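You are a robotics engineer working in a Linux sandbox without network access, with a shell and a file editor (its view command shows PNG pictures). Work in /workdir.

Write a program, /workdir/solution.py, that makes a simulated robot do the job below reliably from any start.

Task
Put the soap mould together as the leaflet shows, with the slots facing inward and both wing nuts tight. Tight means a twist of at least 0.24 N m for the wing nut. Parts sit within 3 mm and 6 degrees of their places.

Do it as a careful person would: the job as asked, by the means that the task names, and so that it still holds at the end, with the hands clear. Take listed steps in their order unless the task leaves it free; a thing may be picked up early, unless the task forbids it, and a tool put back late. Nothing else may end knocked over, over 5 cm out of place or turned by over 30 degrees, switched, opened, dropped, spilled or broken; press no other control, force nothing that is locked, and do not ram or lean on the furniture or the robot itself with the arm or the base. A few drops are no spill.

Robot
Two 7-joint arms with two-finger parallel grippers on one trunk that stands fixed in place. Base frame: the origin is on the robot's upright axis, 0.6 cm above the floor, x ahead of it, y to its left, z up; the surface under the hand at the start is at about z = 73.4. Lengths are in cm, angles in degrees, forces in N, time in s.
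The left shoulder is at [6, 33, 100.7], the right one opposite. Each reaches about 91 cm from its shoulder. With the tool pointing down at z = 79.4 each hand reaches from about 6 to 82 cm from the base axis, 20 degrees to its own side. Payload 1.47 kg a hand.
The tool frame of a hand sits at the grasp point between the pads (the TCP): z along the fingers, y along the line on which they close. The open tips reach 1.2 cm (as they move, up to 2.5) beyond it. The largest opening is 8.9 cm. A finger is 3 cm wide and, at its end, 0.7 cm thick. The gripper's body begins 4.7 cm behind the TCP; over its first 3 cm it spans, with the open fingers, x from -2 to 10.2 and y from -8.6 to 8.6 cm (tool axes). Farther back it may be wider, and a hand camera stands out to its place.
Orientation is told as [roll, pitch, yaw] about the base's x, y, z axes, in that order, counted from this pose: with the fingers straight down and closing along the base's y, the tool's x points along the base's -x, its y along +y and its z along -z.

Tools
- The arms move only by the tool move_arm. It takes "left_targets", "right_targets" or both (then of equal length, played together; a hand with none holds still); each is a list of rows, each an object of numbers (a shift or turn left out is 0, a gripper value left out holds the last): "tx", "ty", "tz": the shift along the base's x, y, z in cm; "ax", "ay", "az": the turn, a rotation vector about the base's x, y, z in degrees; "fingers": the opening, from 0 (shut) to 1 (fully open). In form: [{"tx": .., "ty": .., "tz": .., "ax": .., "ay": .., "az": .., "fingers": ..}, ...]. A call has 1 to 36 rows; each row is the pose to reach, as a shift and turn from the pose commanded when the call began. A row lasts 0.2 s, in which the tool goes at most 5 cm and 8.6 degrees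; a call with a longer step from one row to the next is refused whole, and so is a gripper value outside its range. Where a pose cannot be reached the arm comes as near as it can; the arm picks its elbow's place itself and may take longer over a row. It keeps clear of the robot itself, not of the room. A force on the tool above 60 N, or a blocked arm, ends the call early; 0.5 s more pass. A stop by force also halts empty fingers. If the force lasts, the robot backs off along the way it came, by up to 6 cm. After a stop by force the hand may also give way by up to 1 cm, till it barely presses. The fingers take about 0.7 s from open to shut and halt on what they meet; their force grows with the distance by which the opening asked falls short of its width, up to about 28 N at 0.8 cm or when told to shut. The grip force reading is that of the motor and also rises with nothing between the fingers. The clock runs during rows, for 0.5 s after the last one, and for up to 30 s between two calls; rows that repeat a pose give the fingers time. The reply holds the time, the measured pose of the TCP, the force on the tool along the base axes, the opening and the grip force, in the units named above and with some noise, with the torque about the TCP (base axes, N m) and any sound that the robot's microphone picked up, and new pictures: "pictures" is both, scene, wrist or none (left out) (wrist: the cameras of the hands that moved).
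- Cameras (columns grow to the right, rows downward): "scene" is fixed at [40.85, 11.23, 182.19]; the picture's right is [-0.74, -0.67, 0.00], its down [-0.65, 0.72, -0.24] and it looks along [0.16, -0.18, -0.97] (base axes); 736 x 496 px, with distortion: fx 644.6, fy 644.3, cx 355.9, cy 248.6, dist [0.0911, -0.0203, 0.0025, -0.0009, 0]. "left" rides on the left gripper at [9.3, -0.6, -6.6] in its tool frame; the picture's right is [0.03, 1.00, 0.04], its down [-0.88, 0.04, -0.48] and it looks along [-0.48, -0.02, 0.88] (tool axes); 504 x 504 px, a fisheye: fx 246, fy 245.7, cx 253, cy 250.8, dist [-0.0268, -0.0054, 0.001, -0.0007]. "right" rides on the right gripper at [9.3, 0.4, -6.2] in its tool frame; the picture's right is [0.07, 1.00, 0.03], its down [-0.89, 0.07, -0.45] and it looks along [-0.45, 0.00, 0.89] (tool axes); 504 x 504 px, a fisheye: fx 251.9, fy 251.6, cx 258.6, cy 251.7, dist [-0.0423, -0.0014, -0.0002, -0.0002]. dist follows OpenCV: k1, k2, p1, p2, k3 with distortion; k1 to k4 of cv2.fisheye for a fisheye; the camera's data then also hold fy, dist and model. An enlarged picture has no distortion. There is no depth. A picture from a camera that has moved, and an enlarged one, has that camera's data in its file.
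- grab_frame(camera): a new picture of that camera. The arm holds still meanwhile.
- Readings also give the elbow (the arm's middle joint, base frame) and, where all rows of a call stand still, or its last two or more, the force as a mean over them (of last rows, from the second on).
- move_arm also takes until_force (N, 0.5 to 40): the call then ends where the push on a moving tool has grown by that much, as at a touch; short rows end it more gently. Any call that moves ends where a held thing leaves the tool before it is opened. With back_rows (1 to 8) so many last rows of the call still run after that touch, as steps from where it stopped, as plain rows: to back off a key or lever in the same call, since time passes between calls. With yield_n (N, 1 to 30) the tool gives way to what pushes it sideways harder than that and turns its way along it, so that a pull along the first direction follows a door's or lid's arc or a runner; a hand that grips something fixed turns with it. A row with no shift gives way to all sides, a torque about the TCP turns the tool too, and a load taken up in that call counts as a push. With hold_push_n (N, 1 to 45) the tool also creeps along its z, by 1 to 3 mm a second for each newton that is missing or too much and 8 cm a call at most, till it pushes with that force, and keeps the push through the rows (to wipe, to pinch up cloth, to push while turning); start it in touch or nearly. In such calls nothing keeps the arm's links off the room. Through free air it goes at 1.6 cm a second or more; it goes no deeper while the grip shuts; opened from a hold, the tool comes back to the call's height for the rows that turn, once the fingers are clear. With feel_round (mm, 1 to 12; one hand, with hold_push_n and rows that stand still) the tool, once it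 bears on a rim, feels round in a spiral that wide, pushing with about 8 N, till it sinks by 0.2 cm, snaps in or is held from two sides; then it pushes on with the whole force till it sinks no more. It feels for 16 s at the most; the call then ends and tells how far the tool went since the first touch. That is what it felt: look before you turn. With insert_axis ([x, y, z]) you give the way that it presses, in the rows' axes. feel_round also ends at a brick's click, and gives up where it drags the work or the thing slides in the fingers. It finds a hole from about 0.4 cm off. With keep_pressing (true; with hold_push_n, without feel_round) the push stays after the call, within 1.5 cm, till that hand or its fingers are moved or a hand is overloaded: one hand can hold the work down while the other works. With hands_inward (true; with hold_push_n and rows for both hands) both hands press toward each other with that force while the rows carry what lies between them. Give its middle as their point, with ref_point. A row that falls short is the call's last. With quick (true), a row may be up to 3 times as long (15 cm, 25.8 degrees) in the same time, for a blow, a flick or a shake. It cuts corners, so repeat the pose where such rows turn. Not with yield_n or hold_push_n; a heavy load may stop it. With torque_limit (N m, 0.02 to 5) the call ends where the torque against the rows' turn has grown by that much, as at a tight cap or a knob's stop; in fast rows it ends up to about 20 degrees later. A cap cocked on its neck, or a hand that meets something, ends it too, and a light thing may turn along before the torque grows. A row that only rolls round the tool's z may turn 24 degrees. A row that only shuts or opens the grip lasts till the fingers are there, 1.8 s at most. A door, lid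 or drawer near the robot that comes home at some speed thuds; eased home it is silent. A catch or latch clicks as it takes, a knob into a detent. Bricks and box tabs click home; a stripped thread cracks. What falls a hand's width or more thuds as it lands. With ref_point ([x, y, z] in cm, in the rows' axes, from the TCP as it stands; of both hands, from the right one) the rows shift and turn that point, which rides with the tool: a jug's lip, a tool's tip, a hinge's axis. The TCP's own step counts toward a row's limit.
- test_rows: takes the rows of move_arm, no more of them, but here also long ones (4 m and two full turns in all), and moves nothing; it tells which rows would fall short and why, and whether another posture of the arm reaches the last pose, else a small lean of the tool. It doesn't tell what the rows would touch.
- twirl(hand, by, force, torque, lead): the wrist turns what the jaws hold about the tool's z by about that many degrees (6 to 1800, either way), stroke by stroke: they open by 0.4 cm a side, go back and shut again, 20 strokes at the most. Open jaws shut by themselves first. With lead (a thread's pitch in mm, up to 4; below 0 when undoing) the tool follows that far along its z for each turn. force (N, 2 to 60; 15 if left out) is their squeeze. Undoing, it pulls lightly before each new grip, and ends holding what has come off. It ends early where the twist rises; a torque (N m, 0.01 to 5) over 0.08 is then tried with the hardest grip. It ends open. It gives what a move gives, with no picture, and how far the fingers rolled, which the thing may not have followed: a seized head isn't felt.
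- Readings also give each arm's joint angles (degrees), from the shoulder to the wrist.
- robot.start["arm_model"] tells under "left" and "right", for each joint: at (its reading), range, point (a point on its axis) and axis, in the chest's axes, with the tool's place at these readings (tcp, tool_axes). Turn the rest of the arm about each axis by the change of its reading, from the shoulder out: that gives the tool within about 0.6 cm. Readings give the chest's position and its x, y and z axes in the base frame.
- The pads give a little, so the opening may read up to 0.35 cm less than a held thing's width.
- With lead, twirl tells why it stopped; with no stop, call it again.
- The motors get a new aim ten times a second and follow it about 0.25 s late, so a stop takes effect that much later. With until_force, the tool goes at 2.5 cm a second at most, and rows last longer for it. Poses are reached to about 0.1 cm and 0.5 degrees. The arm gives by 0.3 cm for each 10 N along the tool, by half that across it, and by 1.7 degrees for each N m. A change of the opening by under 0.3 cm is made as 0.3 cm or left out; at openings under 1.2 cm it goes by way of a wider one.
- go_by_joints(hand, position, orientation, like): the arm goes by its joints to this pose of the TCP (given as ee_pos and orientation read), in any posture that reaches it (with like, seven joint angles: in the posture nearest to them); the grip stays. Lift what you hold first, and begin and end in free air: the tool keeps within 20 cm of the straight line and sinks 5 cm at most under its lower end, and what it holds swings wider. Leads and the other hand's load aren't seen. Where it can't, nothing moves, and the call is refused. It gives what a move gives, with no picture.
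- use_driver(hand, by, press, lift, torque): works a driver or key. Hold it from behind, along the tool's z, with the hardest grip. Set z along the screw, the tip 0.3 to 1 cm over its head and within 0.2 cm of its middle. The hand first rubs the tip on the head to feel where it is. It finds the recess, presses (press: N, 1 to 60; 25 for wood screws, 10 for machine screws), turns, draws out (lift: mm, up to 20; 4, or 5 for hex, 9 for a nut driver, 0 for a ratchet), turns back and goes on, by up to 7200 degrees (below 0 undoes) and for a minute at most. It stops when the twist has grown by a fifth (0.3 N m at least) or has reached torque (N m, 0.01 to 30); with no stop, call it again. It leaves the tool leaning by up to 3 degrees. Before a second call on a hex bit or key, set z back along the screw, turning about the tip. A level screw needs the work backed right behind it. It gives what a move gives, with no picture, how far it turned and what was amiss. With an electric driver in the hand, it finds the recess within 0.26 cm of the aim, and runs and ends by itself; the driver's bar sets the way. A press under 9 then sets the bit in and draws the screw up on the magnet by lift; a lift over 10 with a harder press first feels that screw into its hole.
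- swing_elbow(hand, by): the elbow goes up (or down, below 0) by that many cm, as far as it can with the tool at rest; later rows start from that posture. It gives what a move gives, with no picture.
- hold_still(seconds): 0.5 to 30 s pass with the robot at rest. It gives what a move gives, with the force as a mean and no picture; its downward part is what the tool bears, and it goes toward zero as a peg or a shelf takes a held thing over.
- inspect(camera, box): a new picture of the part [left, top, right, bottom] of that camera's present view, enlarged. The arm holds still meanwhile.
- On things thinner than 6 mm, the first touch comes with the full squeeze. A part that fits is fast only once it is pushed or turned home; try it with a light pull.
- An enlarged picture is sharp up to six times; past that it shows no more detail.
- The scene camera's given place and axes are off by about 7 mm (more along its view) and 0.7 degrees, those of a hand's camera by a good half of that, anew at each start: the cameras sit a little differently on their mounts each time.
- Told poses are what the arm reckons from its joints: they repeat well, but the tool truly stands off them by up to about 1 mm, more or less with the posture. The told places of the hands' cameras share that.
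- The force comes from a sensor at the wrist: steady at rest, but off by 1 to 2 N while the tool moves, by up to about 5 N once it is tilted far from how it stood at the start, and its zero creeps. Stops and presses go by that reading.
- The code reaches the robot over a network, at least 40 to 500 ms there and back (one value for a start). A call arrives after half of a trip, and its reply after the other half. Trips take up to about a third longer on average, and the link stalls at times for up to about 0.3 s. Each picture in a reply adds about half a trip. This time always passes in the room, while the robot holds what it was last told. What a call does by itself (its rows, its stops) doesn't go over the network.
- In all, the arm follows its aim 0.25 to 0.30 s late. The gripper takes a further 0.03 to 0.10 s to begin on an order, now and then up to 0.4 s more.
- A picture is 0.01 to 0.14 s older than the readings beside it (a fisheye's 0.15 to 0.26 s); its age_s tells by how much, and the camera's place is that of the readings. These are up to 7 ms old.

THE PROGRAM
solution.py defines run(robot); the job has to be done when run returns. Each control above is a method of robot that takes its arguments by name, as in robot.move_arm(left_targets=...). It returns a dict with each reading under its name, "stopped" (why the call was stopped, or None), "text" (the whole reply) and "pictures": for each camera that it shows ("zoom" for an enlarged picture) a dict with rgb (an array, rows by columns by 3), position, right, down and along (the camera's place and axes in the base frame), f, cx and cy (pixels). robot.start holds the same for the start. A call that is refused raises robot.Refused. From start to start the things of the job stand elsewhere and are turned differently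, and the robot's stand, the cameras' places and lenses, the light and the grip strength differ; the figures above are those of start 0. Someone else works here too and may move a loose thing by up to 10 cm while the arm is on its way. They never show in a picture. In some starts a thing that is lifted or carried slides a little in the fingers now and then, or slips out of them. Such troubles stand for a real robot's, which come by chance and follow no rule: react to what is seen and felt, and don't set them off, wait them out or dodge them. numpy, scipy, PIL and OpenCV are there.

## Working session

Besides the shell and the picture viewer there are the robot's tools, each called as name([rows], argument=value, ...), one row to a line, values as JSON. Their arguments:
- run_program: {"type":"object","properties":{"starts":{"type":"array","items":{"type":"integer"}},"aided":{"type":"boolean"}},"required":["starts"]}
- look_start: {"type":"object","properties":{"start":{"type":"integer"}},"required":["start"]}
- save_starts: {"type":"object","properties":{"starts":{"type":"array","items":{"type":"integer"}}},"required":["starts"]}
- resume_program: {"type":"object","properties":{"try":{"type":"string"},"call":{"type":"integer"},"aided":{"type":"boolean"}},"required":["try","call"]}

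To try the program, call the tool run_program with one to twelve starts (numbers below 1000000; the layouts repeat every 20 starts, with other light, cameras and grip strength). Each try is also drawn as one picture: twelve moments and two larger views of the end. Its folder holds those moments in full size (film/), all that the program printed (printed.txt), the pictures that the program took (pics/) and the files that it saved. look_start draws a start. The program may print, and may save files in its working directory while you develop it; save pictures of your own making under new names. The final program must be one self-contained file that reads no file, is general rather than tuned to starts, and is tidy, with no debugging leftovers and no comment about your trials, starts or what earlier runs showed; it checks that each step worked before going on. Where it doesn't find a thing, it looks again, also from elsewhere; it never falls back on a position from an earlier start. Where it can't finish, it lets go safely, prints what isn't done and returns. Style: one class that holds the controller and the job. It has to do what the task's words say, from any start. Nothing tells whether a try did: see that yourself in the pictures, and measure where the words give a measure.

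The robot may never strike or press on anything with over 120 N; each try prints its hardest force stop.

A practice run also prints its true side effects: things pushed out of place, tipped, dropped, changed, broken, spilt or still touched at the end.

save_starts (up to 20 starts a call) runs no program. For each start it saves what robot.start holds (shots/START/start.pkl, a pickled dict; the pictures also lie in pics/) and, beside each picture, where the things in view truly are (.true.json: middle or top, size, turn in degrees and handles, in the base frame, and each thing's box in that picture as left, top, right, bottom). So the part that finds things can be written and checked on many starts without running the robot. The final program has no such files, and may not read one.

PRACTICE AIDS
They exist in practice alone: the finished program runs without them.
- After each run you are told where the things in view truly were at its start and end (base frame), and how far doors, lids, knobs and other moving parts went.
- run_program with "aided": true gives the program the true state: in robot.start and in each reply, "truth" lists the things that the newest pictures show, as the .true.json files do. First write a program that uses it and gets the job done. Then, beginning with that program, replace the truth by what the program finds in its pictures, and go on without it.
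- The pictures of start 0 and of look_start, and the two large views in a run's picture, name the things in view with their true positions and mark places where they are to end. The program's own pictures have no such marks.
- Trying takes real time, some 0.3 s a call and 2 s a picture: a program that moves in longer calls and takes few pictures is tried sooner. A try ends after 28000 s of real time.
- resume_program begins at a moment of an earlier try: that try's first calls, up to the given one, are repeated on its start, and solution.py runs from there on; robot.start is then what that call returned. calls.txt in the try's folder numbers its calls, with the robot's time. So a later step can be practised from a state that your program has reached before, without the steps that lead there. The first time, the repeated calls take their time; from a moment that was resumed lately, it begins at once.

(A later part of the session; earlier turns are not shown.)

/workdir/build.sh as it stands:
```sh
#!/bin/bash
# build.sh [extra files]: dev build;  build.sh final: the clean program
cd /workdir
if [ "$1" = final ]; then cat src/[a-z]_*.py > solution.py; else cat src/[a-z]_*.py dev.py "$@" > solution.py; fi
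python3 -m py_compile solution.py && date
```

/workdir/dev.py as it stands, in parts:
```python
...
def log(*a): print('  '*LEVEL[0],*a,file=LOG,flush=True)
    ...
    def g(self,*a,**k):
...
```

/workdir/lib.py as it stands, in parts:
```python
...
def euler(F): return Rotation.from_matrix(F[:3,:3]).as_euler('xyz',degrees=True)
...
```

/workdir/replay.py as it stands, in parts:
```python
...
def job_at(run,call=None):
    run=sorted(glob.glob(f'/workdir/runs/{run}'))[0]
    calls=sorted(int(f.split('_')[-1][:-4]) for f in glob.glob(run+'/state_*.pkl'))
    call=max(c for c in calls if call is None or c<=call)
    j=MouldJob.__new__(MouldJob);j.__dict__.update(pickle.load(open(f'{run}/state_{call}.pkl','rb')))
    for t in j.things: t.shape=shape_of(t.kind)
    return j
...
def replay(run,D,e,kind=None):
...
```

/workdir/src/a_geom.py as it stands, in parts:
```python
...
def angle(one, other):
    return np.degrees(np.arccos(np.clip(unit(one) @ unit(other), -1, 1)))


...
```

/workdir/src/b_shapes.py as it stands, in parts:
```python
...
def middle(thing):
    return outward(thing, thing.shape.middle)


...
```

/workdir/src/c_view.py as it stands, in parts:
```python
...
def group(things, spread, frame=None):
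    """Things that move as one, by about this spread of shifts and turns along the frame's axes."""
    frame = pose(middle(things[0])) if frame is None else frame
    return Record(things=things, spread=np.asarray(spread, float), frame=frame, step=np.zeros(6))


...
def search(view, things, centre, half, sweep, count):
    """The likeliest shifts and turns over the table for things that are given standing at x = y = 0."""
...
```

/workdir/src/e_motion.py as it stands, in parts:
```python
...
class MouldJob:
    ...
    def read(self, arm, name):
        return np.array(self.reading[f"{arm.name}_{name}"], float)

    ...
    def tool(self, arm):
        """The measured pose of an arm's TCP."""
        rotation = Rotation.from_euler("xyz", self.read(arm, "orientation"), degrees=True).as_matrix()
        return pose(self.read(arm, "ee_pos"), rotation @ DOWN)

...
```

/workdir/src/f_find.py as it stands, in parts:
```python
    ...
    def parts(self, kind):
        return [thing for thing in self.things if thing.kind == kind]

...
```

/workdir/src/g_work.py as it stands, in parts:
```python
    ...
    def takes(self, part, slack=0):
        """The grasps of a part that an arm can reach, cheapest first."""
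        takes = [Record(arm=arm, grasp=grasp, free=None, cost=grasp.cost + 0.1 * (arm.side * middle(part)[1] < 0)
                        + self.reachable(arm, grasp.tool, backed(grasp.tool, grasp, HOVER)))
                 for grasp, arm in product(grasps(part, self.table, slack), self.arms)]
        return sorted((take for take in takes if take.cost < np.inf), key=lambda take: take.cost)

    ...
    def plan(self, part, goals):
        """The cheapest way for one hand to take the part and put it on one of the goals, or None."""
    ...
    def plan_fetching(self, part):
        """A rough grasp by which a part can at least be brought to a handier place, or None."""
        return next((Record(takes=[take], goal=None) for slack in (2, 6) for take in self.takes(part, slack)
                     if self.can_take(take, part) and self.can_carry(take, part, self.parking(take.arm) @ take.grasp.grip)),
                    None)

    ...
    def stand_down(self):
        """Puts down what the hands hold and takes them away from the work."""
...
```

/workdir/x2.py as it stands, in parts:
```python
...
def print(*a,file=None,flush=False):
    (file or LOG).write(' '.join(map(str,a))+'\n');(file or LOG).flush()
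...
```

```bash
cd /workdir && cat src/f_find.py
```

```text
    # ------------------------------------------------------------ finding things

    def standing(self, kind, place=(0, 0, 0), scale=None):
        """A thing at a place, given at nominal size, over the point x = y = 0 of the table."""
        scale = scale or self.scale
        return make_thing(kind, pose(np.multiply(place, scale) + self.table * Z), scale)

    def lying(self, kind, rotation):
        """A thing that rests, turned like this, on that point of the table."""
        points = shape_of(kind).corners @ rotation.T
        thing = self.standing(kind, -np.r_[(points.min(0) + points.max(0))[:2] / 2, points[:, 2].min()])
        return make_thing(kind, thing.frame @ pose(rotation=rotation), self.scale)

    def score(self, views, things, spread, doubt, frame=None, rescale=False):
        """Fits things that move as one, and tells from 0 to 1 how well the views bear them out."""
        support = fit(views, [group(things, spread, frame)], self.obstacles(), doubt, rescale=rescale)
        return support * solidity(views, things, self.obstacles()) ** 3

    def sighting(self, views, things, *how):
        """Copies of the things, fitted to the views, with their score."""
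        copies = [moved(thing, thing.frame) for thing in things]
        return Record(things=copies, score=self.score(views, copies, *how))

    def sightings(self, views, things, spot, half, sweep, count=4, rescale=False):
        """Likely places of things that stand together, best first; the last view that shows enough is searched."""
        area, spread = self.square(spot, 0.5 * (half + things[0].shape.radius)), UNPLACED if rescale else RESTING
        wide = [view for view in views if shows(view.lens, project(view.lens, eye_of(view.stance), area)).all()]
        found = [self.sighting(views, [moved(thing, frame @ thing.frame) for thing in things], spread, 0.3, None, rescale)
                 for frame in search((views[:1] + wide)[-1], things, spot, half, sweep, count)]
        found.sort(key=lambda each: -each.score)
        return [self.hopped(views, found[0], spread)] + found[1:]

    def hopped(self, views, found, spread):
        """A sighting of a big thing, or a better one close by: its repeating edges can catch a fit beside its place."""
        while found.things[0].shape.radius > 8 and 0.05 < found.score < CERTAIN:
            hops = [found.things[0].frame[:3, :3] @ hop * side for hop, side in product((1.1 * X, 2.3 * X, 1.1 * Y), both(1))]
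            best = max((self.sighting(views, [moved(thing, shifted(thing.frame, hop)) for thing in found.things], spread, 0.3)
                        for hop in hops), key=lambda each: each.score)
            if best.score < found.score + 0.05:
                break
            found = best
        return found

    def has_room(self, things, overlap=0.25):
        """Whether things could be where they are: over the table and not inside anything else."""
        return (self.on_table(middle(things[0])) > 0 and corners(things)[:, 2].min() > self.table - overlap - 0.2
                and not any(touches(thing, other, -overlap) or norm(middle(thing) - middle(other)) < 1 and thing.kind == other.kind
                            or reaches(other, outward(thing, filling_of(thing.kind)), 0.05 - overlap)
                            for thing in things for other in self.obstacles()))

    def chart_table(self):
        self.chart = chart_of([station.views[0] for station in self.survey], self.table)
        self.screens = [leaflet_on(self.chart, self.table), wall_beside(self.chart, self.table)]

    def find_base(self):
        """Adds the base as the survey shows it; tells whether it does."""
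        found = []
        for station in sorted(self.survey, key=lambda each: norm(np.subtract(each.spot, (40, 0)))):
            for scale in (0.94, 1.0):
                base = self.standing("base", scale=scale)
                found += self.sightings(station.views[:1], [base], station.spot, 22, 180, 3, rescale=True)
            best = max(found, key=lambda each: each.score)
            if best.score > CERTAIN:
                break
        if best.score > SURE:
            self.base, self.things = best.things[0], best.things
        return best.score > SURE

    def feel_base(self):
        """Finds the height of the base's top with the fingertips."""
        top = outward(self.base, (0, 0, BASE_TOP))
        arm = self.nearest_first(top)[0]
        tool = pointing(top + tip_of(0) * Z, heading(top - arm.shoulder) + 180)
        if not self.go(arm, shifted(tool, 3.5 * Z), 0) or self.slide(arm, shifted(tool, -3.5 * Z), 0.22, until_force=4):
            raise RuntimeError("the base cannot be felt where it is seen")
        self.table = self.base.frame[2, 3] = self.tool(arm)[2, 3] - tip_of(0) - BASE_TOP
        self.slide(arm, shifted(arm.aim, HOVER * Z))

    def calibrate(self):
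        """Corrects both cameras' mounts and the things' size by views all round the base."""
        views, points = [], corners([self.base])
        along = inward(self.base, points)[:, 0]
        halves = [np.vstack([points[side * along > 0], middle(self.base)]) for side in (-1, 1)]
        for arm, (height, roll, tilt) in product(sorted(self.arms, key=lambda arm: arm.parked), ROUND_THE_BASE):
            if self.go(arm, self.overlook(arm, middle(self.base), height, roll, tilt), FULL_OPENING):
                fresh = self.look(arm, *halves)
                if self.register(fresh):
                    views += fresh
                    self.adjust(views)
        if self.adjust(views + [station.views[0] for station in self.survey]) < SURE + 0.1:
            raise RuntimeError("the views of the base do not agree")

    def register(self, views):
        """Shifts the camera of these views to where it would see the base as they show it; tells if they do."""
        with self.missing([self.base]):
            seen = max((self.sightings(each, [self.standing("base")], middle(self.base), 4, 180, 3, rescale=True)[0]
                        for each in (views, views[::-1])), key=lambda each: each.score)
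        eye, copy = eye_of(views[0].stance), seen.things[0]
        place = middle(self.base) + (eye[:3, 3] - middle(copy)) * self.base.scale / copy.scale
        views[0].stance.slack[:3] = carry(inverse(eye), place)
        return seen.score > SURE + 0.1

    def adjust(self, views):
        """Fits the base, the cameras' mounts and the arm's errors to the views, and tells how well they agree."""
        cameras = [(arm.mount, MOUNT_SPREAD) for arm in self.arms] + [(each.slack, STANCE_SPREAD) for each in stances_of(views)]
        base = group([self.base], FELT, pose(outward(self.base, (0, 0, BASE_TOP))))
        support = fit(views, [base], self.screens, 0.25, cameras, rescale=True)
        self.table, self.scale = self.base.frame[2, 3], self.base.scale
        self.base.rest = pose(self.table * Z)
        return support

    def find_all(self, ways, count):
        """Adds a thing, or a rack with its parts, that rests in any of these ways, till so many are known."""
        kind = ways[0][0][0].kind
        found = [each for station, (things, sweep) in product(self.survey, ways) if len(self.parts(kind)) < count
                 for each in self.sightings(station.views[:1 + (kind in RESTS)], things, station.spot, 18, sweep)]
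        for each in sorted(found, key=lambda each: -each.score):
            if len(self.parts(kind)) < count and each.score > SURE and self.has_room(each.things):
                for rider in each.things[1:]:
                    rider.carrier, rider.home = each.things[0], inverse(each.things[0].frame) @ rider.frame
                self.things += each.things

    def find_parts(self):
        """Adds the racks with their parts, the yokes and the nuts as the survey shows them; tells if all are known."""
        for rack, slots in RACKS.items():
            self.find_all([([self.standing(rack)] + [self.standing(*slot) for slot in slots], 180)], 1)
        for board in self.parts("board"):
            self.see_board([view for station in self.survey for view in station.views], board)
        for kind in ("yoke", "wing nut"):
            self.find_all([([self.lying(kind, rotation)], sweep) for rotation, sweep in RESTS[kind]], 2)
        return all(len(self.parts(kind)) == len(seats) for kind, seats in SEATS.items())

    def take_stock(self):
        """Finds everything on the table; what doesn't show at first is looked for again from other sides."""
        for arm in self.arms:
            self.unfold(arm)
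        self.look_over_table(0, -20)
        if not self.find_base():
            self.look_over_table(60, 0)
            if not self.find_base():
                raise RuntimeError("the base is not in sight")
        self.feel_base()
        self.calibrate()
        self.chart_table()
        if not self.find_parts():
            self.look_over_table(120, 5)
            self.find_parts()

    def parts(self, kind):
        return [thing for thing in self.things if thing.kind == kind]

    def family(self, carrier):
        """A rack or the base, with the parts that it carries."""
        return [carrier] + [thing for thing in self.things if thing.carrier is carrier]

    def near(self, thing, point, radius):
        """The part of a thing's outline that lies within a radius of a point."""
        points = outward(thing, thing.shape.skin)
        return np.vstack([points[norm(points - point) < radius], point])

    def level(self, things):
        """Gives the first thing its tilt and height at rest and the others their homes, undoing a close look's bias."""
        first, centre = things[0], middle(things[0])
        righting = turn(swing(first.frame[:3, :3] @ first.rest[2, :3], Z))
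        first.frame = pose((*centre[:2], middle(moved(first, first.rest))[2]), righting) @ pose(-centre) @ first.frame
        for rider in things[1:]:
            rider.frame = first.frame @ rider.home

    @contextmanager
    def missing(self, things):
        """For a while, things that are being looked for neither hide nor hinder anything."""
        known, self.things = self.things, without(self.things, *things)
        try:
            yield
        finally:
            self.things = known

    def adopt(self, things, found, least=SURE):
        """Moves things to the best of their sightings, if that is good enough."""
        best = max(found, key=lambda each: each.score, default=None)
        if best is None or best.score < least:
            return False
        for thing, copy in zip(things, best.things):
            thing.frame, thing.rest = (frame @ likeliest_way_up(copy, thing) for frame in (copy.frame, copy.rest))
        return True

    def resting(self, views, things, spot, half):
        """Sightings round a spot of things that rest together on the table."""
        first = things[0]
        if first.kind in RESTS:
            ways = [([self.lying(first.kind, rotation)], sweep) for rotation, sweep in RESTS[first.kind]]
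        else:
            back = pose(rotation=turn(Z, -90)) @ pose((*-first.frame[:2, 3], 0))
            ways = [([moved(thing, back @ thing.frame) for thing in things], 180)]
        return [each for models, sweep in ways for each in self.sightings(views, models, spot, half, sweep, 3)
                if each.score > 0.2 and self.has_room(each.things)]

    def propped(self, views, guesses):
        """Sightings of a part in any pose at all, from the first few guesses that differ and have room."""
        found, tried = [], []
        for guess in guesses:
            points = outward(guess, guess.shape.box)
            if len(tried) < 30 and all(norm(points - other).max() > 1.2 for other in tried) and self.has_room([guess], 0.7):
                tried.append(points)
                found.append(self.sighting(views, [guess], PROPPED, 0.45))
        found += [self.hopped(views, each, PROPPED) for each in sorted(found, key=lambda each: -each.score)[:2]]
        for each in found:
            each.things[0].rest = each.things[0].frame
        return [each for each in found if self.has_room(each.things, 0.5)]

    def recognise(self, views, things, half):
        """Moves things that rest together to where the views show them, about where they were; tells if they do."""
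        self.level(things)
        with self.missing(things):
            found = [self.sighting(views, things, STEADY if things[1:] else RESTING, 0.4)]
            found[0].score += 0.03
            if found[0].score < CERTAIN:
                found += [self.hopped(views, found[0], RESTING)] + self.resting(views, things, middle(things[0]), half)
        return self.adopt(things, found)

    def views_round(self, spot, count):
        """Pairs of a whole and an enlarged view of a spot, from so many sides."""
        arm, pairs = min(self.nearest_first(spot), key=lambda arm: arm.load is None), []
        for roll, tilt in VIEWPOINTS:
            if len(pairs) < count and self.go(arm, self.overlook(arm, spot, 26, roll, tilt), None if arm.load else FULL_OPENING):
                pairs.append(self.look(arm, None, self.square(spot, 16)))
        return pairs

    def berths(self, part):
        """Copies of a part in the racks' slots and on its seats."""
        frames = [rack.frame @ pose(np.multiply(place, self.scale)) for kind, slots in RACKS.items()
                  for rack in self.parts(kind) for _, place in slots if part.kind in dict(slots)]
        return [moved(part, frame) for frame in frames + [goal.frame for goal in self.seat_goals(part.kind)]]

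    def find_stray(self, part, spot):
        """Moves a loose part to where views from round a spot show it, lying or propped up; tells if they do."""
        pairs = self.views_round(spot, 3) if part.kind in RESTS else []
        if not pairs:
            return False
        wide, close = map(list, zip(*pairs))
        views = wide * (part.kind == "board") + close
        with self.missing([part]):
            for thing in [thing for thing in self.things if thing.kind not in RESTS and norm(middle(thing) - spot) < 25]:
                self.recognise(wide + close, self.family(thing), 6)
            found = self.resting(views, [part], spot, 15) + self.propped(views, self.berths(part))
            if not any(each.score > CERTAIN for each in found):
                tilted = [self.lying(part.kind, rotation) for rotation in tilts_of(part.kind)]
                guesses = search_in_space(views[:len(pairs)], tilted, self.things, spot, 12)[:600]
                found += self.propped(views, [each.things[0] for each in found] + guesses)
        return self.adopt([part], found, LIKELY)

    def find_again(self, thing):
        """Looks for a thing that is not where it was: round there, all over the table, and on the racks and the base."""
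        things = self.family(thing.carrier or thing)
        was = np.r_[middle(things[0])[:2], self.table]
        if self.find_stray(things[0], was):
            return
        spots = [np.array([x, y * side, self.table]) for x, y in SURVEY_SPOTS for side in (-1, 1)]
        for spot in sorted([was] + spots, key=lambda spot: norm(spot - was)):
            with self.missing(things):
                found = [each for pair in self.views_round(spot, 1) for each in self.resting(pair, things, spot, 20)]
            if self.adopt(things, found, LIKELY):
                return
        spots = [outward(other, (x, 0, 0)) for other in self.things if other.kind not in RESTS for x in both(8)]
        if not any(self.find_stray(things[0], spot) for spot in sorted(spots, key=lambda spot: norm(spot - was))):
            raise RuntimeError(f"a {thing.kind} is not in sight")

    def see_board(self, views, board):
        """Finds how far an upright board is shifted lengthwise and on which side its slots are; tells if it shows."""
        guesses = [board.frame @ pose(0.6 * k * X, turn(Z, spin)) for k, spin in product(range(-3, 4), (0, 180))]
        with self.missing([board]):
            seen = self.adopt([board], [self.sighting(views, [moved(board, frame)], RACKED, 0.2, frame) for frame in guesses])
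        face_slots(views, board, self.obstacles())
        if board.carrier:
            home = footprint(inverse(board.carrier.frame) @ board.frame)
            board.home = shifted(home, board.home[2, 3] * Z)
        return seen

    def confirm(self, arm, part, point):
        """Looks at a resting part from close by and corrects its pose; tells whether it is there."""
        views, things = self.look(arm, None, self.near(part, point, 7)), self.family(part.carrier or part)
        if not self.recognise(views, things, 11):
            return False
        if part.kind == "board" and part.frame[2, 2] > 0.9:
            return self.see_board(views, part)
        return part.carrier is None or self.score(views, [part], SLOTTED, 0.1) > SURE
```

```bash
cd /workdir && cat sm.py rl.sh mk.sh mock2.py ed.py; python3 sm.py 024 | cut -c1-700
```

```text
# sm.py RUNPREFIX: one short story per start
import sys,glob,re
for run in sorted(sum([glob.glob(f'/workdir/runs/{a}*') for a in sys.argv[1:]],[])):
    out=[];place='';tw=None;seen=set()
    for n,l in enumerate(open(run+'/log.txt'),1):
        l=re.sub(r' +',' ',l.strip()).replace('[ ','[').replace(' ]',']');l=re.sub(r'([ \[-])0\.(\d)',r'\1.\2',l)
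        if l.startswith('calibrate ->'): out.append('cal'+last)
        elif l.startswith('adjust ->'): last=l.split()[2][:3]
        elif l.startswith('place('): out.append(l[6].upper())
        elif l.startswith('MISHAP'): out.append(f'<{n}>' if 'slipped' in l else f'<{n}:{l[7:]}>')
        elif l.startswith('GAVE UP'): out.append('***'+l[8:])
        elif l.startswith('choose ->') and ' to<' not in l: out.append('fetch')
        elif l.startswith(('hand_over(','put_down(','drag(')): out.append(l.split('(')[0][:4])
        elif l.startswith(('find_stray ->','fell_into_place -> T','sits_right -> F','pick -> F')): out.append(l.replace('find_stray -> ','fs').replace(' -> ','=')[:-3])
        elif l.startswith('NOT SEEN'): out.append('NS'+l.split()[2])
        elif l.startswith(('saw','seated?')):
            s=float(re.search(r' (\d?\.\d\d)[/ ]',l).group(1));v=re.search(r'v\d+',l).group(0)
            m=re.search(r'TRUE \[(.*)\]',l);e=max(abs(float(x)) for x in m.group(1).split()) if m else 0
            f=re.search(r'flip (\S+)',l)
            if s<.45 or e>.35 or f and float(f.group(1))>s-.02: out.append(f"{v}{'?' if l[1]=='e' else l.split()[2][:2]}{s:.2f}".replace('0.','.')+(f'e{e:.1f}' if e>.35 else '')+(f'f{f.group(1)}' if f else ''))
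        elif l.startswith('nudge'):
            t=float(l.split()[5])
            if tw is None: tw=len(out);out.append('');mx=0
            mx=max(mx,t);out[tw]=f'T{mx:.2f}'
        elif l.startswith('tighten'): tw=None
        elif l.startswith('!') and 'force on the tool changed' not in l and 'torque' not in l and 'held thing' not in l and 'it sank' not in l:
            m=re.sub(r'^! \d+ (None )?(stopped in row \d+ )?','',l);k=re.sub(r'\d+','',m)[:40]
            if k not in seen: seen.add(k);out.append(f'!{n}:{m[:70]}')
        elif ('Error' in l or 'Refused' in l) and not l.startswith(('raise','Interr','RuntimeError: no','RuntimeError: a ')): out.append(l[:150])
    print(run.split('/')[-1],' '.join(out))
#!/bin/bash
# rl.sh run from to [width]: raw log lines, condensed
sed -n "$2,$3p" /workdir/runs/$1/log.txt | grep -vE '^ *(confirm|line_up\(|sits_right\(|pick|find_again|find_stray|recover|insert\(|put_down\(|hand_over\(|[a-z ]*: (it|the) )|saw v[0-9]+ (board|plate) rack 1 |as much as was asked' | sed -E 's/ +/ /g; s/\[ /[/g; s/ \]/]/g; s/; the commanded pose.*//; s/([ [-])0\./\1./g; s/ cpu=[0-9]*//; s/^ //' | cut -c1-${4:-200}
#!/bin/bash
# mk.sh script args...: splits the args over two processes
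s=$1; shift; a=(); b=(); i=0
for x in "$@"; do if ((i++%2)); then b+=($x); else a+=($x); fi; done
export OMP_NUM_THREADS=1 OPENBLAS_NUM_THREADS=1
python3 $s "${a[@]}" > v/m1.txt 2>&1 & python3 $s "${b[@]}" > v/m2.txt 2>&1; wait; cat v/m1.txt v/m2.txt
# random drop poses
__name__='x';exec(open('/workdir/mock.py').read())
import io,contextlib
np.set_printoptions(precision=0)
for arg in sys.argv[1:]:
    kind,way,count=arg.split(':');kind=kind.replace('_',' ');out=[]
    for seed in range(int(count)):
        rng=np.random.default_rng(seed);n=[0,1,2,4,6,7,8,9,10,11,12,13,14,15,16,17,18,19][seed%18]
        j=make_job(n,seed)
        for k in SEATS:
            for part in j.parts(k)[:None if k!=kind else -1]:
                g=j.seat_goals(k)[0];part.frame=g.frame;j.note_seated(part,g)
            if k==kind: break
        part=j.parts(kind)[-1];src=middle(part);part.carrier=None
        while True:
            p=src+(middle(j.base)-src)*rng.random()+rng.normal(0,4,3)
            F=pose((*p[:2],0),turn(Z,rng.uniform(0,360)))@j.lying(kind,RESTS[kind][int(way)][0]).frame
            if not any(touches(moved(part,F),o,0.3) for o in j.obstacles(part)) and p[0]>26: break
        part.frame=part.rest=F;t0=time.time()
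        def fa(t): raise RuntimeError('mishap')
        s=io.StringIO()
        with contextlib.redirect_stdout(s): err=attempt(lambda:j.place(kind))
        if 'can be taken' in err:
            from collections import Counter
            T=j.takes(part);err=f'none {middle(part)[:2]} {euler(part.frame)[2]:.0f} '+str(len(T))+str(dict(Counter(m.kind[:2]+'-'+o.kind for t in T for o in j.obstacles(part) for m in gripper(t.grasp.tool,t.grasp.opening) if touches(m,o,.2)))).replace("'",'')
        out.append(story(j)+(f' [{seed} {err[:60]} {s.getvalue().strip()[:60]}]' if err else '')+(f' {time.time()-t0:.0f}s' if time.time()-t0>8 else ''))
    print(arg,' | '.join(out),flush=True)
def edit(p,*pairs):
    p='/workdir/src/'+p+'.py' if '.' not in p else p
    s=open(p).read()
    for a,b in pairs:
        assert s.count(a)==1,(p,a,s.count(a))
        s=s.replace(a,b)
    open(p,'w').write(s)
def cut(p,a,b,new):
    p='/workdir/src/'+p+'.py' if '.' not in p else p
    s=open(p).read();i=s.index(a);j=s.index(b,i) if b else len(s)
    open(p,'w').write(s[:i]+new+s[j:])
024_start0 cal.75 B B E <90> fsT hand E <133> fsT ***end board RuntimeError('no end board can be taken') D <165> fsT fetch <184:the fingers missed it> fsT fetch <201:the fingers missed it> fsT fetch <218:the fingers missed it> fsT fetch fsT <250:the fingers missed it> fsT hand D !291:heard: thud <293> fsT fetch fsT hand D <354> fsT ***divider RuntimeError('no divider can be taken') Y <387> fsT <406> fsT Y v217yo.43 hand v219yo.38 v223yo.41 W put_ <475:it twisted in the fingers> fsT <496> fsT W put_ <554> fsT fetch fsT fetch fsT fetch fsT fetch fsT fetch fsT fetch fsT fetch fsT fetch fsT fetch fsT fetch fsT fetch fsT fetch fsT ***wing nut RuntimeError('a wing nut could not be fitted')
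024_start1 cal.74 B !50:heard: thud <52> fsT <73> fsT ***board RuntimeError('no board can be taken')
024_start10 cal.70 B B E <88> fsT v67en.43 E !124:heard: thud <126> fsT put_ D <175> fsT fetch <192:the fingers missed it> fsT fetch <209:the fingers missed it> fsT fetch <228:the fingers missed it> fsT fetch <245:the fingers missed it> fsT fetch fsT hand D <306> fsT hand D <350> fsT fetch fsT fetch <382:the fingers missed it> fsT fetch <399:the fingers missed it> fsT <418:the fingers missed it> fsT <435:the fingers missed it> fsT hand Y <479> fsT Y <516> fsT hand v271yo.44 W put_ <572> fsT NSv290 <585:it is not where it was> fsT put_ <614> fsT put_ put_ W ***wing nut RuntimeError('no wing nut can be taken')
024_start13 cal.77 B B <70> NSv52 v52bo.74f.73 fsT NSv54 <84:it is not where it was> NSv60 fsT NSv62 <98:it is not where it was> NSv68 v68bo.76f.75 fsT NSv70 <112:it is not where it was> NSv76 v76bo.75f.75 fsT NSv78 <126:it is not where it was> NSv84 fsT NSv86 <140:it is not where it was> NSv92 fsT NSv94 <154:it is not where it was> NSv100 fsT NSv102 <168:it is not where it was> NSv108 v108bo.76f.75 fsT NSv110 <182:it is not where it was> NSv116 fsT NSv118 <196:it is not where it was> NSv124 v124bo.76f.75 fsT NSv126 <210:it is not where it was> NSv132 fsT NSv134 <224:it is not where it was> NSv140 v140bo.76f.76 fsT NSv142 <238:it is not where it was> NSv148 fsT NSv150 <252:it is not where it
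024_start14 cal.72 B !50:heard: thud <52> fsT B <100> fsT E <147> fsT hand NSv103 sits_right=Fa NSv105 sits_right=Fa v111ba.39 fsT <211> fsT hand NSv130 fsFa NSv132 NSv134 NSv136 NSv138 NSv140 NSv142 NSv144 NSv146 NSv148 fsFa fsFa fsFa fsFa fsFa fsFa ***end board RuntimeError('a base is not in sight') E ***end board RuntimeError('no end board can be taken') D <294> v156ba.38 fsT hand <317:the fingers missed it> fsT <337:the fingers missed it> fsT <351:the fingers missed it> fsT <365:the fingers missed it> fsT hand NSv205 fsFa NSv207 NSv209 NSv211 NSv213 NSv215 NSv217 NSv219 NSv221 NSv223 fsFa fsFa fsFa fsFa fsFa fsFa ***divider RuntimeError('a base is not in sight') D <436> v231ba.38 fsT han
024_start15 cal.74 B B !82:the right tool went since the first touch: [-.22, -1.07, -.05] E <100> fsT hand E <143> fsT fetch fsT put_ D !202:heard: thud <204> fsT hand D <248> fsT hand D <294> fsT hand Y <337> fsT <357> fsT Y hand W put_ <428> fsT put_ put_ <471> fsT fetch fsT fetch fsT fetch fsT fetch fsT fetch fsT fetch NSv284 <558:it is not where it was> fsT fetch fsT fetch fsT fetch fsT ***wing nut RuntimeError('a wing nut could not be fitted') W ***wing nut RuntimeError('no wing nut can be taken')
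024_start16 cal.78 B B <67> fsT E <105> fsT E <141> fsT ***end board RuntimeError('no end board can be taken') D !171:heard: thud <173> fsT <190> fsT hand <209> fsT hand D <256> fsT hand v141di.69e0.4 v145di.48e1.3 D <300> fsT fetch fsT hand Y <361> fsT Y <402> fsT W put_ <454> fsT put_ W put_ <510> fsT put_ <526> fsT put_ <556> fsT
024_start19 cal.78 B B E <88> fsT E !123:heard: thud <125> fsT hand D <168> fsT fetch fsT hand D <230> fsT hand v140di.42 D <273> fsT fetch fsT hand v171di.44e0.4 Y <333> fsT <352> NSv194 fsFa NSv196 NSv198 NSv200 NSv202 NSv204 NSv206 NSv208 NSv210 NSv212 NSv218 fsFa NSv224 fsFa NSv230 fsFa NSv236 fsFa NSv242 fsFa NSv248 fsFa ***yoke RuntimeError('a yoke is not in sight') Y ***yoke RuntimeError('no yoke can be taken') W put_ <475:the fingers missed it> fsT <490:the fingers missed it> fsT <505:the fingers missed it> fsT <520:the fingers missed it> fsT <537> fsT W put_ <587> fsT fetch fsT fetch fsT fetch fsT fetch fsT fetch fsT fetch fsT fetch fsT fetch fsT fetch fsT fetch fsT fetch fsT fetch 
024_start4 cal.72 B B E <88> fsT hand E <132> fsT fetch <149:the fingers missed it> fsT fetch fsT hand D <207> fsT <223> fsT fetch <240:the fingers missed it> fsT fetch fsT hand D !297:heard: thud <299> fsT hand D <343> fsT <359:the fingers missed it> fsT <374:the fingers missed it> fsT <390:the fingers missed it> fsT <405:the fingers missed it> fsT hand Y <448> fsT <468> fsT Y hand W put_ <542> fsT pick=Fa put_ <580> fsT fetch fsT fetch fsT fetch fsT fetch fsT fetch fsT fetch fsT fetch fsT fetch fsT fetch fsT ***wing nut RuntimeError('a wing nut could not be fitted') W ***wing nut RuntimeError('no wing nut can be taken')
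024_start7 cal.71 B <51> fsT B !92:heard: thud <94> fsT E <135> fsT E <175> NSv94 fsFa NSv96 NSv98 NSv100 hand D <222> fsT hand D <266> fsT hand <283> fsT hand v160di.39 v164di.43 D <325> fsT hand Y <367> fsT <385> fsT Y hand W put_ <459> v244wi.57e1.2 fsT put_ <476> fsT put_ put_ <518> fsT W ***wing nut RuntimeError('no wing nut can be taken')
```

```bash
cd /workdir && python3 sm.py 021 022 023 | cut -c1-330; cat replay.py; cat mock.py
```

```text
021_start1 cal.73 B B E E D D D Y Y W put_ W put_ !277:left hand out of reach, approached as far as the arm can: row 7 (row 7
021_start10 cal.71 B v37bo.41 <42:it is not where it was> v41bo.42 <52:it is not where it was> v45bo.41 <62:it is not where it was> v49bo.42 <72:it is not where it was> v53bo.42 <82:it is not where it was> v57bo.42 <92:it is not where it was> v61bo.41 <102:it is not where it was> v65bo.42 <112:it is not where it was> v69bo.41 <1
021_start4 cal.44 B v37bo.51e0.8 v40ba.74e0.7 v41bo.59e0.8 v44ba.69e0.7 v45bo.58e0.8 v47ba.69e0.7 v46?.76e0.7 B NSv50 <64:it is not where it was> v52bo.46e0.9 NSv54 <74:it is not where it was> v56bo.47e0.9 v58bo.39e0.8 <84:it is not where it was> NSv60 NSv62 NSv64 NSv66 NSv68 NSv70 NSv72 NSv74 NSv76
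021_start7 cal.71 B <47> !49:(left hand): the arm was blocked (hand on something outside); the comm !51:hardest press of base, trunk or arm so far: 69 N | stops so far: 1 !60:the left wrist leant on something, up to 5 N | hardest press of base,  NSv43 fsFa NSv45 NSv47 NSv49 NSv51 NSv53 NSv55 !118:(left hand): the arm was blocked
022_start10 cal.70 B B E E D D D Y Y W put_ W put_ put_ T0.39 T0.40
022_start11 cal.77 B B E v59en.44 E D D D Y <217:it does not go into its seat> fsT Y W put_ W put_ T0.39 T0.49
022_start16 cal.78 B B E E D D D Y Y W put_ put_ W put_ T0.37 T0.40
022_start17 cal.76 B B E E D D D Y Y W <220:the fingers missed it> fsT put_ put_ W put_ put_ T0.42 T0.37
022_start4 cal.72 B B E E D D <146> fsT fell_into_place=T D Y Y NSv112 <199:it is not where it was> fsT W <231> fsT put_ W put_ <298> fsT T0.41 T0.41
022_start7 cal.71 B <51> fsT fell_into_place=T B E E v67en.44 v71en.42 D D D Y Y W put_ W put_ T0.43 T0.39
023_start0 cal.75 B B E E D D D Y Y W put_ W put_ T0.49 T0.43
023_start12 cal.70 B B E v59en.43 E D D D Y Y W put_ W put_ put_ T0.40 T0.40
023_start13 cal.77 B B E E D D D Y Y
023_start14 cal.72 B B E E D D D Y Y W put_ W fetch drag fsT fetch drag fsT fetch drag fsT fetch drag fsT
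023_start18 cal.69 B B E E D D D Y Y W put_ W put_ put_ T0.00 T0.45 T0.43
023_start19 cal.78 B v41bo.43f.27 B E E D D D Y Y v113yo.41 W put_ W put_ T0.41 !350:(right hand): the force on the tool passed its limit at 60 N (the read !353:stops so far: 1, the hardest at 60 N T0.44
023_start2 cal.75 B B E E D D D <163> v97di.39e3.2 fsT NSv99 <174:it is not where it was> v105di.35e2.1 fsT NSv107 <185:it is not where it was> NSv113 fsFa NSv115 NSv117 NSv119 NSv121 NSv123 NSv125 NSv127 NSv129 NSv131
023_start3 cal.76 B B E E D D D Y Y W put_ W NSv133 <255:it is not where it was> fsT put_ T0.44 T0.46
023_start5 cal.73 B v41bo.44f.27 B E E v72en.44 D D D <172> NSv101 fsFa v103di.36e10.0 NSv105 <184:it is not where it was> v111di.45e6.8 fsT fetch drag NSv117 fsFa NSv119 NSv121 NSv123 NSv125 NSv127 NSv129 NSv131 NSv133 NSv135
023_start6 cal.77 B B E E D D D Y Y W put_ W put_ T0.38 T0.37
023_start8 cal.75 B B E <91> fsT E D <146> fsT D D Y Y W put_ W put_ put_ <320:it twisted in the fingers> fsT T0.40 T0.51
023_start9 cal.76 B B E E D D <141> NSv88 fsFa NSv90 NSv92 NSv94 NSv96 NSv98 NSv100 NSv102 NSv104 NSv106
# offline helpers: a job from a run's state; find_stray on recorded views
exec(open('/workdir/lib.py').read())
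def job_at(run,call=None):
    run=sorted(glob.glob(f'/workdir/runs/{run}'))[0]
    calls=sorted(int(f.split('_')[-1][:-4]) for f in glob.glob(run+'/state_*.pkl'))
    call=max(c for c in calls if call is None or c<=call)
    j=MouldJob.__new__(MouldJob);j.__dict__.update(pickle.load(open(f'{run}/state_{call}.pkl','rb')))
    for t in j.things: t.shape=shape_of(t.kind)
    return j
def restore(j,snap,part=None):
    for t,(k,F,s,seat) in zip(j.things,snap):
        t.frame,t.seat=F.copy(),seat
    for t in j.things:
        if t.kind in RESTS:
            racks=[r for r in j.things if t.kind in dict(RACKS.get(r.kind,[])) and abs(t.frame[2,3]-j.table-.7)<.3 and norm(middle(t)-middle(r))<10]
            t.carrier=j.base if t.seat is not None else racks[0] if racks and t is not part else None
            if t.carrier: t.home=inverse(t.carrier.frame)@t.frame
def strays(run):
    D=dump('runs/'+run)
    for e in D['events']:
        if e['name']=='find_stray':
            if 'arg' not in e: e['views']=(e['views'][0]-6,e['views'][0])
            if e['views'][1]>e['views'][0]: yield D,e
def replay(run,D,e,kind=None):
    j=job_at(run);restore(j,e['before']);V=views_of(D,range(*e['views']))
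    if 'arg' in e: part=j.things[e['arg']]
    else:
        c=np.mean([v.stance.told[:3,3]+v.stance.told[:3,2]*30 for v in V[1::2]],0)
        part=min((t for t in j.things if t.kind in RESTS and t.carrier is None),key=lambda t:norm((middle(t)-c)[:2]))
    part.carrier=part.seat=None
    j.views_round=lambda *a:[V[k:k+2] for k in range(0,len(V),2)]
    adopt=j.adopt;S=[]
    def a(things,found,*r): S[:]=sorted(found,key=lambda f:-f.score);return adopt(things,found,*r)
    j.adopt=a;t0=time.time();ok=j.find_stray(part,e.get('spot',np.r_[middle(part)[:2],j.table]))
    T=[t for n in range(*e['views']) for t in D['views'][n].get('truth') or [] if t['name'][-4:]==part.kind[-4:] and (part.kind!='board' or 'slot' in t['name']) and(part.kind!='end board' or 'end' in t['name'])]
    t=min(T,key=lambda t:norm(t['centre']-middle(part))) if T else None
    print(run,e['views'],part.kind,ok,np.round([s.score for s in S[:4]],2),middle(part).round(1),euler(part.frame).round(),t and ((t['centre']-middle(part)).round(1),t['tilt']),f'{time.time()-t0:.0f}s',flush=True)
    return j,part,V,S
if __name__=='__main__':
    for run in sys.argv[1:]:
        for D,e in islice(strays(run),int(os.environ.get('N',9))): replay(run,D,e)
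# offline stand-in: perfect arm, no vision; checks planning and control flow
exec(open('/workdir/lib.py').read())
import traceback
def log(*a): pass
class Mock:
    class Refused(Exception): pass
    def __init__(s,n):
        s.start=pickle.load(open(f'/workdir/shots/{n}/start.pkl','rb')); s.r={k:v for k,v in s.start.items() if k!='pictures'}; s.t=0;s.calls=0;s.tw=0;s.spun=0;s.width=0.3;s.closest=99
    def put(s,h,F):
        s.r[h+'_ee_pos']=F[:3,3].tolist(); s.r[h+'_orientation']=euler(F@pose(rotation=DOWN)).tolist()
        a=getattr(s.job,h); s.r[h+'_joint angles']=[0,0,0,0,0,0,a.side*posture(a.shoulder,F).roll]
    def out(s,stop=None): s.calls+=1; return {**s.r,'stopped':stop,'t':s.t,'text':''}
    def move_arm(s,left_targets=None,right_targets=None,**o):
        h='left' if left_targets else 'right'; rows=left_targets or right_targets; a=getattr(s.job,h); F0=s.job.tool(a);prev=F0;assert len(rows)<=36
        j0=s.r[h+'_joint angles'][6];stop=None
        for r in rows:
            g=lambda *k:np.array([r.get(x,0) for x in k])
            F=pose(F0[:3,3]+g('tx','ty','tz'),turn(g('ax','ay','az'))@F0[:3,:3]);d,an=gap(prev,F)
            assert d<=5 and (an<=8.6 or (an<=24 and d<1e-3)),(d,an);prev=F;s.t+=0.2
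            st=posture(a.shoulder,F); assert st.stretch<STRETCH+0.8 and abs(st.roll)<175 or s.calls<5,(st.stretch,st.roll)
            if 'fingers' in r: s.r[h+'_opening']=max(r['fingers']*8.87,s.width if r['fingers']==0 else 0)
            b=s.job.other(a)
            if not b.parked and not(a.load or b.load):
                for m in (0,1,2,3,4):
                    if m<s.closest and any(touches(p,q,m) for p,q in product(limbs(a.shoulder,F,s.r[h+'_opening']),s.job.body(b))): s.closest=m
        if o.get('until_force')==3: F=shifted(F,.8*Z);stop='force'
        s.put(h,F); dj=-a.side*(s.r[h+'_joint angles'][6]-j0)
        if o.get('torque_limit')==SEATED_TWIST:
            s.spun+=dj
            if s.spun>400: stop='torque';s.spun=0;s.tw=0
        elif len(rows)==5 and s.r[h+'_opening']<.5 and abs(dj)<13: s.tw+=dj*.006
        s.r[h+'_torque']=[0,0,s.tw]
        return s.out(stop)
    def hold_still(s,seconds): return s.out()
    def swing_elbow(s,**k): return s.out()
KIND={'mould base':'base','slotted board':'board','end board':'end board','wooden yoke':'yoke','white divider':'divider','wing nut':'wing nut','divider rack':'plate rack','board rack':'board rack'}
def make_job(n,seed=None):
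    m=Mock(n);j=m.job=MouldJob(m);T=truth(n);tb=[t for t in T if t['name']=='mould base'][0]
    j.table,j.scale=tb['foot_top_z'][0],tb['size'][0]/33;rng=np.random.default_rng(seed)
    at=lambda t:pose((*t['centre'][:2],0),turn(Z,t['yaw']))
    def add(F,ts):
        ts=[moved(t,F@t.frame) for t in ts]
        for r in ts[1:]:
            if r.kind=='board' and rng.random()<.5: r.frame=r.frame@pose(rotation=turn(Z,180))
            r.carrier,r.home=ts[0],inverse(ts[0].frame)@r.frame
        j.things+=ts
    leaf=None
    for t in T:
        k=KIND.get(t['name'])
        if k=='board rack': add(at(t),[j.standing(k)]+[j.standing('board',(0,y,.8)) for y in both(2.8)]);rack=t
        elif k=='plate rack': add(at(t),[j.standing(k)]+[j.standing('end board',(x,0,.6)) for x in both(8)]+[j.standing('divider',(x,0,.6)) for x in(-4,0,4)])
        elif k in('base','yoke'): add(at(t),[j.standing(k)])
        elif k=='wing nut': add(at(t)@pose(rotation=turn(Z,0 if seed is None else 180*rng.integers(2))),[j.lying(k,turn(X,90))])
        elif t['name']=='leaflet': leaf=t
    if not leaf and j.parts('board rack'): leaf=dict(centre=np.add(rack['centre'],(22,-3,0)) if n not in(13,14,15,19) else (101,rack['centre'][1],0),yaw=-90,size=[43,20,27])
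    if leaf:
        yaw=wrapped(leaf['yaw']+90); yaw=wrapped(yaw+180) if abs(yaw)>90 else yaw
        wedge=[(x,y,z) for x,z in((-.3,0),(.42*29.5,29.5),(22,0)) for y in both(leaf['size'][0]/2+1)]
        j.screens=[make_thing('leaflet',pose((*leaf['centre'][:2],j.table),turn(Z,yaw))@pose((-leaf['size'][1]/2,0,0)),shape=make_shape([wedge]))]
    j.base=j.parts('base')[0];j.base.rest=pose(j.table*Z)
    xs,ys=np.arange(10,108,CHART_CELL),np.arange(-70,70,CHART_CELL)
    bare=((xs>26)[:,None]&(xs<80)[:,None]&(abs(ys)<55)[None]).astype(np.uint8)
    j.chart=Record(xs=xs,ys=ys,room=cv2.distanceTransform(bare,cv2.DIST_L2,3)*CHART_CELL,edge=np.float32([(24,-58),(24,58),(108,58),(108,-58)]))
    for a in j.arms: m.put(a.name,j.parking(a)); j.note(m.out()); a.aim=j.tool(a); a.parked=True
    m.calls=5
    j.look=lambda *a:[];j.confirm=lambda *a:True;j.see_load=lambda *a:True;j.see_mould=lambda *a:True;j.sits_right=lambda *a:True;j.take_stock=lambda:None;j.review=lambda:None
    j.recognise=lambda *a:True;j.score=lambda *a:.6
    def fa(t):
        if j.plans[-1][1].goal: raise RuntimeError('mishap')
        j.level([t])
    j.find_again=fa
    j.plans=[];choose=j.choose;grasp=j.grasp
    def c(kind):
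        part,plan=choose(kind);j.plans.append((kind,plan));return part,plan
    def g(arm,part,gr,tool):
        m.width=gr.width;grasp(arm,part,gr,tool);m.width=.3
    j.choose=c;j.grasp=g
    return j
def lean(F): return angle(F[:3,2],-Z)
def tell(k,p):
    s=k[0]+'~'.join(f"{t.arm.name[0].upper()}{chr(39)*min(3,t.grasp.way)}{lean(t.grasp.tool):.0f}" for t in p.takes)
    return s+('!' if p.goal is None else f">{lean(p.goal.frame@inverse(p.takes[0].grasp.grip)):.0f}" if p.goal.seat is None else '')
def story(j): return ' '.join(tell(*x) for x in j.plans)
def attempt(f):
    try: f();return ''
    except Exception as e: return repr(e)+' '+' '.join(f.name for f in traceback.extract_tb(e.__traceback__)[2:])
if __name__=='__main__':
  for n in map(int,sys.argv[1:]):
    j=make_job(n);t0=time.time();err=attempt(j.run)
    print(n,len(j.things),len(j.screens),story(j),f'cpu {time.time()-t0:.0f} calls {j.robot.calls} near {j.robot.closest}',err,flush=True)
```

```bash
cd /workdir && cat > hard.py <<'E'
# states in which a part could not be taken
__name__='x';exec(open('/workdir/replay.py').read())
import re
def cases(prefixes=('023','024')):
    for run in sorted(sum([glob.glob(f'/workdir/runs/{p}*') for p in prefixes],[])):
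        L=open(run+'/log.txt').read().split('\n');seen=set()
        for n,l in enumerate(L):
            m=re.match(r'RuntimeError: no (.*) can be taken',l.strip())
            if m:
                c=next(int(re.search(r'call=(\d+)',x).group(1)) for x in L[n:] if x.strip().startswith('stand_down('))
                calls=sorted(int(f.split('_')[-1][:-4]) for f in glob.glob(run+'/state_*.pkl'))
                c=min(x for x in calls if x>=c);name=run.split('/')[-1];j=job_at(name,c)
                for p in j.parts(m.group(1)):
                    if p.seat is None and not p.carrier and tuple(middle(p).round()) not in seen:
                        seen.add(tuple(middle(p).round()));yield name,n,j,p
if 'LIST' in os.environ:
    for name,n,j,p in cases(sys.argv[1:]):
        t0=time.time();plan=j.plan_fetching(p);g=plan and plan.takes[0].grasp
        print(name,n,p.kind,(middle(p)-j.table*Z).round(1),euler(p.frame).round(),plan and (plan.takes[0].arm.name,f'w{g.width:.1f} o{g.opening:.1f} c{g.cost:.2f} lean {angle(g.tool[:3,2],-Z):.0f}',g.axis.round(1),g.point.round(1)),f'{time.time()-t0:.0f}s',flush=True)
E
./build.sh; LIST=1 python3 hard.py 023 024
```

```text
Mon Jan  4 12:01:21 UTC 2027
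023_start13 207 yoke [85.  -8.6  1.2] [-0. -0. 55.] ('right', 'w2.2 o5.8 c1.51 lean 40', array([-1. , -0.3,  0. ]), array([0. , 0. , 1.2])) 0s
023_start14 295 wing nut [ 85.2 -23.    0.7] [-86.  16. 164.] ('right', 'w2.2 o5.8 c0.73 lean 30', array([0. , 0.1, 1. ]), array([0. , 0. , 1.1])) 0s
024_start0 148 end board [65.3  1.8  0.5] [-57. -90. 137.] None 1s
024_start0 369 divider [54.4 -1.   7.4] [-48. -89.  92.] None 1s
024_start1 87 board [58.9 -4.9  2.8] [ 91.  -0. -85.] None 1s
024_start1 87 board [52.4 -2.   5.1] [  0.   0. -75.] None 0s
024_start10 669 wing nut [56.4 -0.   3.2] [ -1.  -1. 170.] None 1s
024_start16 155 end board [49.1 -7.2  1.6] [  71.   72. -171.] None 1s
024_start7 550 wing nut [ 41.3 -24.9   2.1] [177. -18.  36.] None 1s
```

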